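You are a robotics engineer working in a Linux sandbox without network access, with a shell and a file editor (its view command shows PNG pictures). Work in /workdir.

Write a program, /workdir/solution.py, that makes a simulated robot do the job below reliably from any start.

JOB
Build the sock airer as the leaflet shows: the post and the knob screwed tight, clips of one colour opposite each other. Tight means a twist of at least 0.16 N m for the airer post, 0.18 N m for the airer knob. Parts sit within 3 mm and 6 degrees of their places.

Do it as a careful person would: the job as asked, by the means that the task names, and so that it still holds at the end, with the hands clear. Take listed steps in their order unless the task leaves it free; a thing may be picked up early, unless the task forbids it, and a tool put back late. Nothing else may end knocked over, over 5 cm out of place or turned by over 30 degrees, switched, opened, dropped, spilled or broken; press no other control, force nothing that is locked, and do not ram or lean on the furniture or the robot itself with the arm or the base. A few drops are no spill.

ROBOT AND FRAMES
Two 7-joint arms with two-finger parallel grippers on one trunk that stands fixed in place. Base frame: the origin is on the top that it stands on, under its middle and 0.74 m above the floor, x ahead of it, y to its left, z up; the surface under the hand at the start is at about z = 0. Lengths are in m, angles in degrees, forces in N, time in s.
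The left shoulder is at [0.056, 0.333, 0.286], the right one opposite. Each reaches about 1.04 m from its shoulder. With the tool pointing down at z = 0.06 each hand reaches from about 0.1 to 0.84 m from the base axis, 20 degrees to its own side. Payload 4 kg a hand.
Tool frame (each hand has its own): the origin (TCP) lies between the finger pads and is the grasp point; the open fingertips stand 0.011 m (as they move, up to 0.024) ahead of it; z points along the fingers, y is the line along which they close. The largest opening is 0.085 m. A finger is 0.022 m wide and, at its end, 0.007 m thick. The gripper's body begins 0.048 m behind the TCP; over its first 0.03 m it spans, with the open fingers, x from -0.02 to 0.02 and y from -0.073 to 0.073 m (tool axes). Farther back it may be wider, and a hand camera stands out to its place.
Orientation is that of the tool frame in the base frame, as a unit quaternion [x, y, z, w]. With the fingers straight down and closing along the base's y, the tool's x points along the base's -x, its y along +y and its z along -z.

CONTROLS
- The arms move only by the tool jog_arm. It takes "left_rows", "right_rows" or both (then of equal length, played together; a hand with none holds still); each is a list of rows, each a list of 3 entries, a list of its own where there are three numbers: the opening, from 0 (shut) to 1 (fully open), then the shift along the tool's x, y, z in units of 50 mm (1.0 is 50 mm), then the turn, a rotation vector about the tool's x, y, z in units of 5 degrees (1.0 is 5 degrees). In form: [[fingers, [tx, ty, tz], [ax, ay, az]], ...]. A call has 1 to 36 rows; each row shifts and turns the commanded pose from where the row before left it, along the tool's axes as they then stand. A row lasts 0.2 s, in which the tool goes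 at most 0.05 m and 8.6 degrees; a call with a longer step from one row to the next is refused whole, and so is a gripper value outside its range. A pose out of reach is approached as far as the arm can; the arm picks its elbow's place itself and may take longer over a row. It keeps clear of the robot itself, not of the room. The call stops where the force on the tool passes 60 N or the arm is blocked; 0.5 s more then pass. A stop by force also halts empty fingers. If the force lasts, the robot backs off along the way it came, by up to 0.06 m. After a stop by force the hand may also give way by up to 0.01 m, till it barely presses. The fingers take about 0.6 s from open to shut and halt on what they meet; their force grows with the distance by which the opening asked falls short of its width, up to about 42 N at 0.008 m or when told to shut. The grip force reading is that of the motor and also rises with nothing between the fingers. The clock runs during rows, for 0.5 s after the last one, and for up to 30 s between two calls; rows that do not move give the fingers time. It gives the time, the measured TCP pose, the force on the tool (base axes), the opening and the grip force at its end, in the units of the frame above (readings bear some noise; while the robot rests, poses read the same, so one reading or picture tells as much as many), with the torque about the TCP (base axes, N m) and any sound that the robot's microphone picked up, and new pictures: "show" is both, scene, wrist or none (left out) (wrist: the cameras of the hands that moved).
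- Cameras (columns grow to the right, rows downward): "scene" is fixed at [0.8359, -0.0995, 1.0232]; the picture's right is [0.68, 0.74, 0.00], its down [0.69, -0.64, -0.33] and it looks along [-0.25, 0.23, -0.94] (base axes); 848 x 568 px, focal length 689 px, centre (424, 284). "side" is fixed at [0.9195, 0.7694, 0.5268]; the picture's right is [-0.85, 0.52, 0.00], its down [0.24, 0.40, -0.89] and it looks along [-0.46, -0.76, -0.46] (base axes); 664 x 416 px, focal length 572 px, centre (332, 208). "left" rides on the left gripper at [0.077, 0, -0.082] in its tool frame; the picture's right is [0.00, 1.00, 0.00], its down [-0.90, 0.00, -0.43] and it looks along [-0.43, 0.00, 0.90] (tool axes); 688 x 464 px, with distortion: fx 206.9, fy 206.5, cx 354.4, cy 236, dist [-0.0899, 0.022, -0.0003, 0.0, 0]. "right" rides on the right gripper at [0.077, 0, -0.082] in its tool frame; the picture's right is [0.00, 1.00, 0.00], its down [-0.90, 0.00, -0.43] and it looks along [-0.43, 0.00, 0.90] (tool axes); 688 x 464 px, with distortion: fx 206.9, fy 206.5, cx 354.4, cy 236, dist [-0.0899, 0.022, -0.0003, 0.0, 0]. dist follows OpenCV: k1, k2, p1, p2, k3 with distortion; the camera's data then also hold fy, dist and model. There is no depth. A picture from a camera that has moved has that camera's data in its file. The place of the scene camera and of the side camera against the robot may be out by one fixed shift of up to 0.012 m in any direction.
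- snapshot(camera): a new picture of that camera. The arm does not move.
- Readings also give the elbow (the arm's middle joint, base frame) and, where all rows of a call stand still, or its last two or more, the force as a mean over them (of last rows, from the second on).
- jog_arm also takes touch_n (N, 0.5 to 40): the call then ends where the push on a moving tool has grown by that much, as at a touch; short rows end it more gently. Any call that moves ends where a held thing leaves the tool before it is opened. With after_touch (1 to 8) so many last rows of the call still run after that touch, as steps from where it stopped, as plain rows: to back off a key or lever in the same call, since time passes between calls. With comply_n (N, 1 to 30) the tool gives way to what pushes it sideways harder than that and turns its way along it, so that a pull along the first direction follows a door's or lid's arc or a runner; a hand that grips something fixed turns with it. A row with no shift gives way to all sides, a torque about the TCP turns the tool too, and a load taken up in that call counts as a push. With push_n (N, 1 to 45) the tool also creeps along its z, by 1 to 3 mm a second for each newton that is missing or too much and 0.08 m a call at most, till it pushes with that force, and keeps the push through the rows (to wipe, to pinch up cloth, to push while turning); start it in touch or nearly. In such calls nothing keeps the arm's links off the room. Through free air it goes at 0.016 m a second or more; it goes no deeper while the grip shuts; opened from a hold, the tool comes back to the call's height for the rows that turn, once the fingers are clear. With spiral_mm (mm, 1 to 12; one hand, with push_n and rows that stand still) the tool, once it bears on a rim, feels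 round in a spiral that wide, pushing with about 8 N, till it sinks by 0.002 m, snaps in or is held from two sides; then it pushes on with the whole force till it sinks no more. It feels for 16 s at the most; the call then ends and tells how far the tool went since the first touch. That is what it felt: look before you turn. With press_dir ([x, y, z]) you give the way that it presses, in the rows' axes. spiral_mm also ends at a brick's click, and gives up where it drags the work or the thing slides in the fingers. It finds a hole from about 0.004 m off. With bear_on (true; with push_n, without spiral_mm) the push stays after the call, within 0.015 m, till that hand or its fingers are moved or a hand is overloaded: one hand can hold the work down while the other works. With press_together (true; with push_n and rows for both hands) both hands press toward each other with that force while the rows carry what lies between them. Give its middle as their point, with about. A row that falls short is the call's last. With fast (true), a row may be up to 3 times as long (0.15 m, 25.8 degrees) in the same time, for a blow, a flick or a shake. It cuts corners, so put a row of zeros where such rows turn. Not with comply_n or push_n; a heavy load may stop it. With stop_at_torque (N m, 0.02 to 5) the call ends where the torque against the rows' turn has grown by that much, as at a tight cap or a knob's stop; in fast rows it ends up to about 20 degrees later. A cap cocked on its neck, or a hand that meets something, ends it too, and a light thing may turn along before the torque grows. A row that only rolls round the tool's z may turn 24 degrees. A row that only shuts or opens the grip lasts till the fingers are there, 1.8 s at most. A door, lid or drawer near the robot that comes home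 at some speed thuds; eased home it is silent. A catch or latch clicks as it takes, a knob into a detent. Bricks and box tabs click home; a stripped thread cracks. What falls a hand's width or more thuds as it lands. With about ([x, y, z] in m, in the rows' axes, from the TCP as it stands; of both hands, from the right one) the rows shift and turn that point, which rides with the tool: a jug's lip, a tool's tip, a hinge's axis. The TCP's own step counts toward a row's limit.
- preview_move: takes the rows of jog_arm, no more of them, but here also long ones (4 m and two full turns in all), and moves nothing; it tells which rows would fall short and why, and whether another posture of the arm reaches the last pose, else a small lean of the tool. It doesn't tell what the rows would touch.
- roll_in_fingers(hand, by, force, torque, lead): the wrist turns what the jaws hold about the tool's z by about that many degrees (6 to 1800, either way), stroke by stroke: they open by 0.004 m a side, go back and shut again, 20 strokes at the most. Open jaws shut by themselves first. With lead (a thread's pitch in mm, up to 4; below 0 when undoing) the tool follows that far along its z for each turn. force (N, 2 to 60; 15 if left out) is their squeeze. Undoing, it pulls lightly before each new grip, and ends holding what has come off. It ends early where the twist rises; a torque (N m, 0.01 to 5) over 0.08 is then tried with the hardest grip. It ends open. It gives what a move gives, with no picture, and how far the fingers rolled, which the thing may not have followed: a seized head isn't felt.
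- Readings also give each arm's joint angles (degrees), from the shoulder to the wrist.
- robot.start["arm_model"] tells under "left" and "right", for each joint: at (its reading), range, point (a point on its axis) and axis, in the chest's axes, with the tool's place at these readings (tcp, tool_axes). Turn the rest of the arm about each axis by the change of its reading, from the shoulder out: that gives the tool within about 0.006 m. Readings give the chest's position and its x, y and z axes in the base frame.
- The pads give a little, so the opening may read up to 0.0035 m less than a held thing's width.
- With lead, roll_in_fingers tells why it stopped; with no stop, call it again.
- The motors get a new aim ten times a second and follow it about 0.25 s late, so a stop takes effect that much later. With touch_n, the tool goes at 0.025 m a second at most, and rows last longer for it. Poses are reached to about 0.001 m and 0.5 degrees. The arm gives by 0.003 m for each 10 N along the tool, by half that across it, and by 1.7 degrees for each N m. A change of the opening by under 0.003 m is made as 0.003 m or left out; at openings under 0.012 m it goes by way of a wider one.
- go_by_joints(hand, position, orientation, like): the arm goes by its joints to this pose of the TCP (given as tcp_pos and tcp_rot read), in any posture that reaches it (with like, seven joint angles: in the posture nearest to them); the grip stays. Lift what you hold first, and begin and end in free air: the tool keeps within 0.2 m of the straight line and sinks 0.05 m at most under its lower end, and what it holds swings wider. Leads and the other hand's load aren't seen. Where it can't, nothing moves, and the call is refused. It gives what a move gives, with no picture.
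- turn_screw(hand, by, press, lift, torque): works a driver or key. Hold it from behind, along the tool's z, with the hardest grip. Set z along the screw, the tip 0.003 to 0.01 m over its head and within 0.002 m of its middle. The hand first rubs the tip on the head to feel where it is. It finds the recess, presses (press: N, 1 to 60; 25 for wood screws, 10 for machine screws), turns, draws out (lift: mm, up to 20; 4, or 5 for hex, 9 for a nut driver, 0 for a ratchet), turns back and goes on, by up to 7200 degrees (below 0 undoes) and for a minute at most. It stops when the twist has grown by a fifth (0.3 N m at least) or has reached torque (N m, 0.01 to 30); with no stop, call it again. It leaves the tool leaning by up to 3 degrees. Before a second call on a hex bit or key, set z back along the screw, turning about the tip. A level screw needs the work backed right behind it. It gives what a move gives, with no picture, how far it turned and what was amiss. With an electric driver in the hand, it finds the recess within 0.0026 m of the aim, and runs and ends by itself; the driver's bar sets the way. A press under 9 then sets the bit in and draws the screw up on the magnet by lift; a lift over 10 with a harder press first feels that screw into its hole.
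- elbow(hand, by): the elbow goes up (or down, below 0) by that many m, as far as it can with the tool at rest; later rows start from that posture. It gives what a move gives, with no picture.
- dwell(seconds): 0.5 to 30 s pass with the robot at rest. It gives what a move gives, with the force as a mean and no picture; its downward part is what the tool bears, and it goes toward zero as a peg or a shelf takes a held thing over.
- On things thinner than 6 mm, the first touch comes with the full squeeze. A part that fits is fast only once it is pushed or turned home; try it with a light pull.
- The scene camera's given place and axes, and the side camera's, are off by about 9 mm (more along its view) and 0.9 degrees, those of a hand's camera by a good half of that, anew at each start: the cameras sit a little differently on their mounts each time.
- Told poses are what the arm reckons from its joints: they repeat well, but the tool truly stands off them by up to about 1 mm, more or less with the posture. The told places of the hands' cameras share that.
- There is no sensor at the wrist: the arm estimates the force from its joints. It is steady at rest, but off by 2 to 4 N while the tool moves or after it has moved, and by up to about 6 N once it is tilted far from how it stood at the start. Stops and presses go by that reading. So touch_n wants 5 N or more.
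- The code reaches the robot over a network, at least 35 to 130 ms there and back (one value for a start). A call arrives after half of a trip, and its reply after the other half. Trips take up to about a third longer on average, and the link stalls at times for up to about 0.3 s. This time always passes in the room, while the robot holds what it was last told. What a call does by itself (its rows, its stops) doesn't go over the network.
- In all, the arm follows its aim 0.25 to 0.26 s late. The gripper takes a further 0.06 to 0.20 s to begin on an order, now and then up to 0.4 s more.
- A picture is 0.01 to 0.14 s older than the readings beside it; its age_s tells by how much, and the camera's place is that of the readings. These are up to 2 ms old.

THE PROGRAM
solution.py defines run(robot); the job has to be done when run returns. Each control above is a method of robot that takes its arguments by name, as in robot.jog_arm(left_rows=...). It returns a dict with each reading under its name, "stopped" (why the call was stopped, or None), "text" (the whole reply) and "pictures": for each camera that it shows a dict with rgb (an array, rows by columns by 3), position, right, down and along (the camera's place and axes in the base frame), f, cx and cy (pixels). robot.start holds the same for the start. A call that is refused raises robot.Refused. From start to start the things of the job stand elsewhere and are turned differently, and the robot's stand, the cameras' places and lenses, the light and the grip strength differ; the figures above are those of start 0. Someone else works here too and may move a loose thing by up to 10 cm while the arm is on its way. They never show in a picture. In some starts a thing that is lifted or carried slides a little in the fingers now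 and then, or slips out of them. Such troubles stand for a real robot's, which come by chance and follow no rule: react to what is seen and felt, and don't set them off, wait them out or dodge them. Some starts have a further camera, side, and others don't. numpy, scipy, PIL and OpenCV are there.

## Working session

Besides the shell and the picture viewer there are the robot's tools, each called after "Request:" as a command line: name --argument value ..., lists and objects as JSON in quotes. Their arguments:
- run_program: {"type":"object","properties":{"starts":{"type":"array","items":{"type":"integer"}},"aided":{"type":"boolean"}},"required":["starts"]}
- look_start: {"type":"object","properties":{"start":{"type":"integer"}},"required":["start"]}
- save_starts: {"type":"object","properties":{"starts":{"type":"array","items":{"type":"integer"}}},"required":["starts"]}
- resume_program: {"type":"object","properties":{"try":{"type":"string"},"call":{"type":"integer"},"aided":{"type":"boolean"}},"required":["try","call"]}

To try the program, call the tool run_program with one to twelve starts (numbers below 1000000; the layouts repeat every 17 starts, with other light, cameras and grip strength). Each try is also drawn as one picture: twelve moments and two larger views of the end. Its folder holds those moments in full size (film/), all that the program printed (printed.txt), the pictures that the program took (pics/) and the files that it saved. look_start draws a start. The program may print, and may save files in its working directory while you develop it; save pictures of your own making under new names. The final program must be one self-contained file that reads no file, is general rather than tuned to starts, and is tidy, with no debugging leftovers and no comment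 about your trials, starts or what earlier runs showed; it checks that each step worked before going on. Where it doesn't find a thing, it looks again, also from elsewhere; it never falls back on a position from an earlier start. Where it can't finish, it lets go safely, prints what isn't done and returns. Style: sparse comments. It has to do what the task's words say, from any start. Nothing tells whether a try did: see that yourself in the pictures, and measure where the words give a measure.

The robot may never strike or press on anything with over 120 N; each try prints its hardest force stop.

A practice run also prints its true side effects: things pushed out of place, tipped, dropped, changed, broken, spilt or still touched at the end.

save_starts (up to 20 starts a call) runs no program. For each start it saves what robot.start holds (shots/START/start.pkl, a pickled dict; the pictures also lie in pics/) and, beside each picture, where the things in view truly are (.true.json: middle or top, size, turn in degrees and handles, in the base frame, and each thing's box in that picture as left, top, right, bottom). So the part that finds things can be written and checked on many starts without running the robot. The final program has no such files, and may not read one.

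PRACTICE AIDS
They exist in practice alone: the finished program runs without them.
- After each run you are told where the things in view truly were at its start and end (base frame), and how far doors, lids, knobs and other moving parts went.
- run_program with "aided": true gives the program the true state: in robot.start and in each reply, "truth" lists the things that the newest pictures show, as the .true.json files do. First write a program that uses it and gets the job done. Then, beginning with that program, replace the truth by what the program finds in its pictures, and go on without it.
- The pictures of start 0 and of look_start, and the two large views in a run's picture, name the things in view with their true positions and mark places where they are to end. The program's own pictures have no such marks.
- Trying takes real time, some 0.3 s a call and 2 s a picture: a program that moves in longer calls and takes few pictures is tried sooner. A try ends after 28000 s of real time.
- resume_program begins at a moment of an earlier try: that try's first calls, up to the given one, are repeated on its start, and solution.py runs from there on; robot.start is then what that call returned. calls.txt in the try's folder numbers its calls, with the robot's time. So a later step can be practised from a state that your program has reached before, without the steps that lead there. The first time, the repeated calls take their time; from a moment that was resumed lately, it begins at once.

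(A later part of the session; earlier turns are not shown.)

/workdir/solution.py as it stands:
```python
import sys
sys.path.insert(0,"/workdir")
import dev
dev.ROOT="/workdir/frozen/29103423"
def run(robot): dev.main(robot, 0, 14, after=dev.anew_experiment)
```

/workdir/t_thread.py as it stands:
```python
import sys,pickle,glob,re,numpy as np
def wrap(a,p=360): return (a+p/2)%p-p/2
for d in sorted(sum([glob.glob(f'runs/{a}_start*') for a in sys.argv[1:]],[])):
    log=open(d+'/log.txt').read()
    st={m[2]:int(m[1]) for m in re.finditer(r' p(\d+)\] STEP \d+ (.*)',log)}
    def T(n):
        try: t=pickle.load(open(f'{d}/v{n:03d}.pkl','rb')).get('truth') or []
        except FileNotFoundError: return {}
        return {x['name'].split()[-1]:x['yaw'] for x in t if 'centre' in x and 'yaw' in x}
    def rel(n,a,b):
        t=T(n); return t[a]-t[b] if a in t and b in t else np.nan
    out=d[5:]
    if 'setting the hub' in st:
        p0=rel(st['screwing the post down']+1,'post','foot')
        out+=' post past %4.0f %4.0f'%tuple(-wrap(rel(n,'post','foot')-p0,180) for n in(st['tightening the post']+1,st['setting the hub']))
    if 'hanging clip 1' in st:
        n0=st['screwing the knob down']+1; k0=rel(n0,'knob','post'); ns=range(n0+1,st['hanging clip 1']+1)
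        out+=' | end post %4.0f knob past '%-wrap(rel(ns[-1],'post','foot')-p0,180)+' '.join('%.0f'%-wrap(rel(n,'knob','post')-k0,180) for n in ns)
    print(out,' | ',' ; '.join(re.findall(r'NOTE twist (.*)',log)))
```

```bash
cd /workdir; cat dev.py | head -150; cat stub.sh; cat build.py; python3 t_thread.py 049 2>&1 | cut -c1-220 | head -70
```

```text
# development harness: runs src/*.py with logging, saved views and checkpoints
import sys,glob,pickle,re,time,traceback,os
import numpy as np
sys.path.insert(0,'/workdir')
np.set_printoptions(precision=2,suppress=True,linewidth=220)
G={}
ROOT='/workdir/src'
def load():
    for f in sorted(glob.glob(ROOT+'/[a-z]_*.py')): exec(compile(open(f).read(),f,'exec'),G)
    return G
LOG=[]; STATE={'calls':0,'time':0,'pics':0}
def extra(r): return ' | '.join(l for l in r['text'].split('\n') if l and not re.match(r'(left|right)_|chest|time',l))[:400]
def fmt(a):
    if isinstance(a,dict) and 'text' in a: return extra(a)
    if isinstance(a,(float,np.floating)): return f'{a:.2f}'
    return str(a)
def log(*a):
    LOG.append(f"[{STATE['calls']} t{STATE['time']:.0f} p{STATE['pics']}] "+' '.join(map(fmt,a)))
    open('log.txt','a').write(LOG[-1]+'\n')
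class Wrap:
    def __init__(s,r): s._r=r; s.start=r.start; s.Refused=r.Refused
    def __getattr__(s,n):
        f=getattr(s._r,n)
        def g(**k):
            STATE['calls']+=1; r=f(**k); STATE['time']=r.get('time',STATE['time'])
            if n=='dwell': pass
            elif n!='snapshot':
                h='left' if 'left_rows' in k or k.get('hand')=='left' else 'right'
                o={a:b for a,b in k.items() if 'rows' not in a and a not in('hand','position','orientation','like','press_dir')}
                log('   ',n,h[0],len(k.get(h+'_rows',[])),o or '',np.array(r[h+'_tcp_pos'])*1000,'F',r[h+'_force'],'Tz',r[h+'_torque'][2],'w',round(r[h+'_width']*1000,1),'q',np.round(r[h+'_joint angles']).astype(int),r['stopped'] or '',*( [r] if re.search('sound|heard|thud|click|crack',r['text']) else []))
            else: STATE['last']=r
            return r
        return g
def instrument():
    G['note']=lambda *a:log('NOTE',*a)
    H=G['Hand']; snap=H.snap
    def mysnap(self):
        v=snap(self); STATE['pics']+=1; v.n=STATE['pics']; p=dict(STATE['last']['pictures'][self.side]); p.pop('rgb')
        pickle.dump(dict(pic=p,jpg=G['cv2'].imencode('.png',STATE['last']['pictures'][self.side]['rgb'])[1],tool=self.pose,bracket=self.bracket,gap=self.gap,mount=self.errors.copy(),side=self.side,joints=self.joints,truth=STATE['last'].get('truth')),open(f'v{v.n:03d}.pkl','wb')); return v
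    H.snap=mysnap
    fit=G['fit']; names={id(v):k for k,v in G.items() if isinstance(v,G['Shape'])}
    def myfit(shape,pose,views,sigma,*a,**k):
        p,s=fit(shape,pose,views,sigma,*a,**k); d=G['untwist'](np.linalg.inv(pose)@p)
        log('  fit',names.get(id(shape),'CROSS'),[v.n for v in views],f'{s:.2f}',p[:3,3],'tilt',G['tilt'](p),'hd',G['bearing'](p[:2,0]),'d',d,*(['mount',k['errors']] if k.get('errors') is not None else []))
        FITS.append((names.get(id(shape),'CROSS'),[v.n for v in views],p,s,pose)); return p,s
    G['fit']=myfit
FITS=[]
def pack(job):
    names={id(v):k for k,v in G.items() if isinstance(v,G['Shape'])}
    d={k:v for k,v in job.__dict__.items() if k not in('left','right','built','mark','cross','dice')}; d['mark']=(names.get(id(job.mark[0]),'CROSS'),job.mark[1])
    d['built']=[(names[id(s)],p) for s,p in getattr(job,'built',[])]
    d['hands']={h:{k:getattr(getattr(job,h),k) for k in('errors','opening','bracket','skew')} for h in('left','right')}
    return d
def make(robot,ck=None,at=None):
    load(); instrument()
    if ck:
        st=pickle.load(open(ck,'rb')); am=st['arm_model']; r=robot.dwell(seconds=0.5); r['arm_model']=am; r['pictures']={h:dict(position=[0,0,0],right=[1,0,0],down=[0,1,0],along=[0,0,1]) for h in('left','right')}; robot.start=r
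        STATE['calls']=(at or st['calls'])+1
    w=Wrap(robot); job=G['Job'](w)
    if ck:
        d=st['job']
        for h,v in d.pop('hands').items(): getattr(job,h).__dict__.update(v); getattr(job,h).read(r)
        b=d.pop('built'); job.__dict__.update(d); job.cross=G['cross_of'](job.arm_seats) if job.mark[0]=='CROSS' else None; job.mark=(G.get(job.mark[0],job.cross),job.mark[1])
        if b: job.built=[(G[n],p) for n,p in b]
    return job,w
def checkpoint(job,w,name):
    pickle.dump(dict(job=pack(job),calls=STATE['calls'],arm_model=w.start['arm_model']),open(f'ck_{name}.pkl','wb'))
def main(robot,first=0,last=99,ck=None,after=None,at=None):
    job,w=make(robot,ck,at)
    try:
        for i,(name,step) in enumerate(job.steps()):
            if first<=i<=last:
                checkpoint(job,w,i); log('STEP',i,name); job.persist(step)
            if i==last+1: checkpoint(job,w,i); log('STEP',i)
        if after: after(job,w)
    except Exception as e:
        log('FAIL',repr(e),traceback.format_exc().split('\n')[-7:-1] if not isinstance(e,G['Trouble']) else [l.strip()[-40:] for l in traceback.format_exc().split('\n') if 'File' in l])
    pickle.dump(FITS,open('fits.pkl','wb'))
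    print('\n'.join(l[:90] for l in LOG if re.search('FAIL',l))[:300])
def truth(): 
    return {x['name'].split()[-1]:x for x in (STATE['last'].get('truth') or []) if 'centre' in x}
def yaws(tag):
    T=truth(); arms=[round(G['wrap'](x['yaw']-T['hub']['yaw'],90)) for x in STATE['last']['truth'] if x['name']=='airer arm' and 'centre' in x] if 'hub' in T else ''
    log('EXP',tag,*[f"{k} {T[k]['yaw']:.0f}" for k in('foot','post','hub','disc','knob') if k in T],arms)
def knob_experiment(job,w):
    g=type('g',(),G); hand,heading=job.right,job.right.outward(job.axis)+240
    wire=g.loop_heading(job.look_at_airer(hand,heading),job.axis); yaws('before')
    job.grasp(hand,g.pinch((*job.axis,g.DISC_TOP+23.5),heading+g.wrap(wire-heading,180),4),4.5,16)
    for k in range(9):
        hand.play([hand.aim@g.yaw(a) for a in(1.5,3,4.5,5)]); hand.rest(); loaded=hand.torque[2]; aim=hand.aim
        hand.set_gap(20); free=hand.torque[2]; hand.snap(); yaws(f'step {k} twist {loaded-free:.2f}'); hand.aim=aim; hand.set_gap(0)
    hand.set_gap(20); press=dict(push_n=20,bear_on=True)
    for k in range(4):
        hand.play([hand.aim]*6,**press); hand.opening=0; hand.play([hand.aim]*4,**press); base=hand.torque[2]
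        hand.play([hand.aim@g.yaw(a) for a in np.arange(1,9)*1.5],stop_at_torque=0.9,**press); loaded=hand.torque[2]; st=bool(hand.stopped)
        hand.set_gap(20); free=hand.torque[2]; hand.snap(); yaws(f'press {k} twist {loaded-free:.2f} {loaded-base:.2f} {st}')
    hand.withdraw(); job.arm_skews(hand); yaws('end')
def skew_experiment(job,w):
    g=type('g',(),G); hand=job.right
    job.arm_skews(hand); yaws('rundown')
    for k in range(2):
        job.turn_knob(-120); sk=job.arm_skews(hand); yaws('eased')
        if k==0:
            h=min((job.left,job.right),key=lambda h:g.norm(h.shoulder[:2]-job.axis)); job.look_at_airer(h)
            bar=job.base()@g.ARM_SEATS[0]@g.shift(45,0,20)@g.yaw(5); heading=h.easy_heading(bar[:3,3],g.bearing(bar[:2,0])+np.array([0,180]))
            if job.grasp(h,g.pinch(g.carry(bar,(0,3,0)),heading,13),13,22): h.let_go(22)
            sk=job.arm_skews(hand); yaws('skewed')
        if np.abs(sk).max()>1.3: job.pinch_arms(sk); job.arm_skews(hand); yaws('pinched')
        job.turn_knob(120); job.arm_skews(hand); yaws('redone')
    for i,(name,step) in enumerate(job.steps()):
        if i>=14: checkpoint(job,w,i); log('STEP',i,name); job.persist(step)
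def leaflet(job,w):
    g=type('g',(),G); hand=job.right; job.make_way(hand); hand.set_gap(0)
    for y in (-170,-30,95):
        hand.travel(g.pointing((440,y+70,120),90),200)
        for x,z in ((385,35),(360,22)):
            tool=g.frame((x,y+70,z))@g.pitch(28)@g.pointing((0,0,0),90)
            hand.move(tool,15); hand.snap()
        hand.move(g.shift(60,0,90)@hand.aim)
def dropper(robot,plan,last,first=0,attempts=12):
    """plan: {shape name: (times, most calls)}; lets the part go at a random moment of its carry."""
    def hook(job,w):
        rng=np.random.default_rng(int(abs(np.sum(robot.start['right_tcp_pos']))*1e4)+int(np.sum(robot.start['pictures']['right']['rgb'][::9,::9])))
        H=G['Hand']; orig=H.call; G['ATTEMPTS']=attempts; todo={G[k]:list(rng.integers(1,n+1,t)) for k,(t,n) in plan.items()}
        def call(self,control,**k):
            q=todo.get(self.load)
            if control=='jog_arm' and q and 'push_n' not in k:
                q[0]-=1
                if q[0]<=0:
                    q.pop(0); key=self.side+'_rows'; rows=[list(r) for r in k[key]]; rows=rows[:rng.integers(1,len(rows)+1)+2]
                    for r in rows[-3:]: r[0]=min(1,(self.width+7)/85)
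                    orig(self,'jog_arm',**{key:rows}); orig(self,'jog_arm',**{key:[[0,[0,0,0],[0,0,0]]]*3}); log('NOTE DROP',self.pose[:3,3].round()); return
            orig(self,control,**k)
        H.call=call
        for i,(name,step) in enumerate(job.steps()):
            if first<=i<=last:
                checkpoint(job,w,i); log('STEP',i,name)
                try: job.persist(step)
                except G['Trouble'] as e:
                    log('FAIL',str(e)[:60]); job.give_up(); return
    main(robot,0,-1,after=hook)
def push_experiment(job,w):
    g=type('g',(),G); hand=min((job.left,job.right),key=lambda h:g.norm(h.shoulder[:2]-job.axis))
    def push(k,angle):
        eye=job.base()@g.ARM_SEATS[k]@g.yaw(angle)@g.shift(g.EYE,0,17)
        heading=hand.easy_heading(eye[:3,3],g.bearing(eye[:2,0])+np.array([0,180]))
        if job.grasp(hand,g.pinch(eye[:3,3],heading,28),28,30):
            hand.let_go(20)
    def look(tag):
        sk=job.arm_skews(hand); yaws(f'{tag} {sk.round(1)} hub {job.heading:.1f} {job.axis.round(1)}'); return sk
#!/bin/bash
# freezes src for a dev run and writes the stub
d=/workdir/frozen/$(date +%d%H%M%S); mkdir -p $d; cp /workdir/src/*.py $d
cat > /workdir/solution.py <<E2
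import sys
sys.path.insert(0,"/workdir")
import dev
dev.ROOT="$d"
def run(robot): dev.main(robot${1:+, $1})
E2
# joins src/*.py into one self-contained file
import glob,re,sys
s=''.join(open(f).read() for f in sorted(glob.glob('/workdir/src/[a-z]_*.py')))
s=re.sub(r'(?m)^ *note\(.*\)\n','',s)
s=s.replace("except Trouble as trouble:\n                if attempt","except Trouble:\n                if attempt")
open(sys.argv[1] if len(sys.argv)>1 else '/workdir/solution.py','w').write(s)
049_start110 post past  -15   -0  |  0.47 0.10 False ; 0.78 0.21 False ; 0.14 0.14 False ; 0.66 0.06 False ; -0.04 0.05 False ; 0.73 0.26 False ; 0.09 0.21 False ; 0.64 0.16 False
049_start117 post past  -16   -1  |  0.28 -0.12 False ; 0.66 0.10 False ; 0.01 -0.04 False ; 0.62 0.13 False ; 0.11 0.23 False ; 0.51 0.23 False ; 0.38 0.12 True ; -0.20 -0.13 False ; 0.68 0.05 False
049_start166 post past  -14   -0  |  -0.17 -0.10 True ; 0.48 -0.12 False ; -0.09 -0.12 False ; 0.51 -0.16 False ; -0.09 -0.13 False ; 0.53 -0.15 False ; -0.10 -0.06 False ; 0.46 -0.12 False
049_start28 post past  -13   -0  |  0.08 -0.11 False ; -0.32 -0.22 True ; 0.37 -0.17 False ; -0.29 -0.34 False ; 0.41 -0.39 False ; -0.30 -0.08 False ; 0.28 -0.14 True ; -0.18 -0.37 False ; 0.22 -0.25 False
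049_start302 post past  -16    1  |  0.19 0.23 True ; 0.84 0.18 False ; 0.08 0.24 False ; 0.77 0.02 False ; 0.11 0.24 False ; 0.65 0.03 True ; 0.11 0.16 False ; 0.65 0.24 True
049_start7 post past  -14   -0  |  0.22 -0.06 False ; -0.15 -0.05 True ; 0.44 -0.06 False ; -0.19 -0.18 False ; 0.24 0.12 False ; 0.37 -0.03 False ; -0.33 0.05 False ; 0.21 -0.11 True ; -0.32 -0.11 False ; 0.19 -0.18 Tru
```

```bash
cd /workdir; grep -n 'jog_arm r' runs/049_start7/log.txt | awk -F'[][ ]' '{ if (($2>=418 && $2<=424)||($2>=444 && $2<=451)||($2>=552 && $2<=560)||($2>=655&&$2<=663)) print }' | cut -c1-230; grep -o 'grip_force.*' runs/049_start7/calls.txt | head -3
```

```text
482:[418 t817 p82]     jog_arm r 10 {'touch_n': 7} [488.   13.3 206.1] F [0.2, -0.4, 0.3] Tz 0.03 w 19.90 q [ 28  39 -20  72  13  72  55] 
483:[419 t819 p82]     jog_arm r 2  [488.1  13.3 206. ] F [0.9, 0.0, 0.3] Tz -0.01 w 3.80 q [ 28  39 -20  72  13  71  55] 
484:[420 t821 p82]     jog_arm r 6 {'push_n': 20, 'bear_on': True} [488.   13.3 202.2] F [1.0, -0.5, 14.9] Tz -0.01 w 3.80 q [ 28  39 -20  73  14  70  55] 
485:[421 t822 p82]     jog_arm r 4 {'push_n': 20, 'bear_on': True} [487.9  13.2 202.2] F [1.3, -0.2, 20.5] Tz -0.01 w 3.80 q [ 28  39 -20  74  14  70  55] 
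486:[422 t830 p82]     jog_arm r 28 {'stop_at_torque': 0.75, 'push_n': 20, 'bear_on': True} [487.1  13.2 202.1] F [1.8, -0.6, 19.1] Tz 0.44 w 4.90 q [ 33  37 -10  74   7  69  18] 
487:[423 t832 p82]     jog_arm r 2  [486.7  12.8 191.7] F [2.1, 1.3, 5.5] Tz -0.06 w 49.70 q [ 33  38 -10  74   7  68  17] 
489:[424 t834 p82]     jog_arm r 4  [485.6  11.7 213.1] F [-1.3, 0.0, 0.0] Tz -0.08 w 45.50 q [ 33  37 -10  72   6  71  18] 
514:[444 t864 p85]     jog_arm r 10 {'touch_n': 7} [488.1  12.3 205. ] F [-1.0, -0.2, 2.2] Tz 0.05 w 20.60 q [ 32  38 -13  72   9  71  21] 
515:[445 t866 p85]     jog_arm r 2  [487.4  12.3 204.9] F [-2.9, 0.9, 2.0] Tz -0.11 w 3.80 q [ 32  38 -13  72   9  71  21] 
516:[446 t868 p85]     jog_arm r 6 {'push_n': 20, 'bear_on': True} [487.1  12.4 204. ] F [-5.0, -0.4, 20.5] Tz -0.13 w 3.80 q [ 32  37 -13  74   9  69  21] 
517:[447 t869 p85]     jog_arm r 4 {'push_n': 20, 'bear_on': True} [487.1  12.4 203.8] F [-5.1, -0.6, 20.9] Tz -0.13 w 3.80 q [ 32  37 -13  74   9  69  21] 
518:[448 t875 p85]     jog_arm r 28 {'push_n': 20, 'bear_on': True} [486.5  15.3 202. ] F [-6.5, 1.2, 19.1] Tz -0.19 w 16.80 q [ 20  42 -35  73  24  72 100] 
519:[449 t877 p85]     jog_arm r 2  [488.8  10.9 189.6] F [0.5, -0.2, 0.7] Tz -0.18 w 45.50 q [ 20  42 -35  74  24  71 100] 
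521:[450 t878 p85]     jog_arm r 4  [488.2  11.5 214.9] F [0.0, 0.3, 0.3] Tz -0.32 w 45.80 q [ 20  41 -36  72  24  74 100] 
648:[552 t1058 p96]     jog_arm r 2  [488.7  12.8 234.3] F [0.9, -0.9, -0.2] Tz -0.08 w 20.30 q [ 29  37 -19  69  12  76  11] 
649:[553 t1061 p96]     jog_arm r 10 {'touch_n': 7} [488.6  13.2 206.2] F [0.6, -1.0, -0.4] Tz -0.02 w 20.30 q [ 29  39 -18  72  12  71  10] 
650:[554 t1062 p96]     jog_arm r 2  [487.7  13.7 206.2] F [-1.3, -0.3, -0.4] Tz -0.07 w 3.80 q [ 29  39 -19  72  12  71  10] 
651:[555 t1064 p96]     jog_arm r 6 {'push_n': 20, 'bear_on': True} [487.5  13.4 202. ] F [-0.7, 0.6, 17.2] Tz -0.15 w 3.80 q [ 29  38 -19  73  12  70  10] 
652:[556 t1066 p96]     jog_arm r 4 {'push_n': 20, 'bear_on': True} [487.5  13.4 202. ] F [-1.1, 0.0, 19.9] Tz -0.13 w 3.80 q [ 29  38 -19  73  12  70  10] 
653:[557 t1072 p96]     jog_arm r 28 {'push_n': 20, 'bear_on': True} [486.   15.5 201.5] F [-6.8, 1.8, 20.1] Tz -0.33 w 20.60 q [ 18  43 -40  73  27  73  89] 
654:[558 t1073 p96]     jog_arm r 2  [489.1  11.6 187.9] F [1.1, -0.5, 0.2] Tz 0.05 w 45.80 q [ 18  44 -40  74  28  72  89] 
656:[559 t1075 p96]     jog_arm r 4  [488.5  11.6 213.3] F [0.1, 0.1, -1.3] Tz -0.23 w 45.80 q [ 18  42 -40  71  27  75  90] 
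775:[655 t1230 p107]     jog_arm r 2  [487.4  12.9 234. ] F [-0.1, 0.8, 0.4] Tz -0.09 w 20.60 q [ 25  38 -27  69  18  76   8] 
776:[656 t1232 p107]     jog_arm r 10 {'touch_n': 7} [487.5  12.7 205.8] F [0.7, 0.0, 1.1] Tz -0.09 w 20.60 q [ 25  40 -27  72  18  72   7] 
777:[657 t1234 p107]     jog_arm r 2  [487.   12.9 205.8] F [-0.5, 0.5, 1.0] Tz -0.04 w 3.80 q [ 25  40 -27  72  18  72   7] 
778:[658 t1235 p107]     jog_arm r 6 {'push_n': 20, 'bear_on': True} [487.2  12.7 204.9] F [-1.9, 0.0, 19.4] Tz -0.13 w 3.80 q [ 24  39 -27  73  18  71   7] 
779:[659 t1237 p107]     jog_arm r 4 {'push_n': 20, 'bear_on': True} [487.1  12.6 204. ] F [-2.2, -0.3, 19.9] Tz -0.12 w 3.80 q [ 24  39 -27  74  18  71   7] 
780:[660 t1243 p107]     jog_arm r 28 {'push_n': 20, 'bear_on': True} [486.2  15.6 201.6] F [-6.8, 1.1, 20.9] Tz -0.32 w 20.60 q [ 15  45 -47  73  33  75  86] 
781:[661 t1244 p107]     jog_arm r 2  [488.4  11.3 188.4] F [0.5, 0.6, 0.6] Tz -0.11 w 45.80 q [ 15  46 -47  74  34  74  87] 
783:[662 t1246 p107]     jog_arm r 4  [487.7  11.2 213.5] F [-0.2, 0.4, 0.0] Tz -0.31 w 45.80 q [ 15  44 -48  72  32  77  88] 
```

```bash
cd /workdir; python3 build.py; python3 -m pyflakes solution.py 2>&1 | head; awk 'length>120' solution.py | head; wc -l solution.py; grep -n 'note\|open(\|dev' solution.py | head; python3 -c "import solution"; cp solution.py solution_050.py
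```

```text
python3.13: No module named pyflakes
1425 solution.py
```

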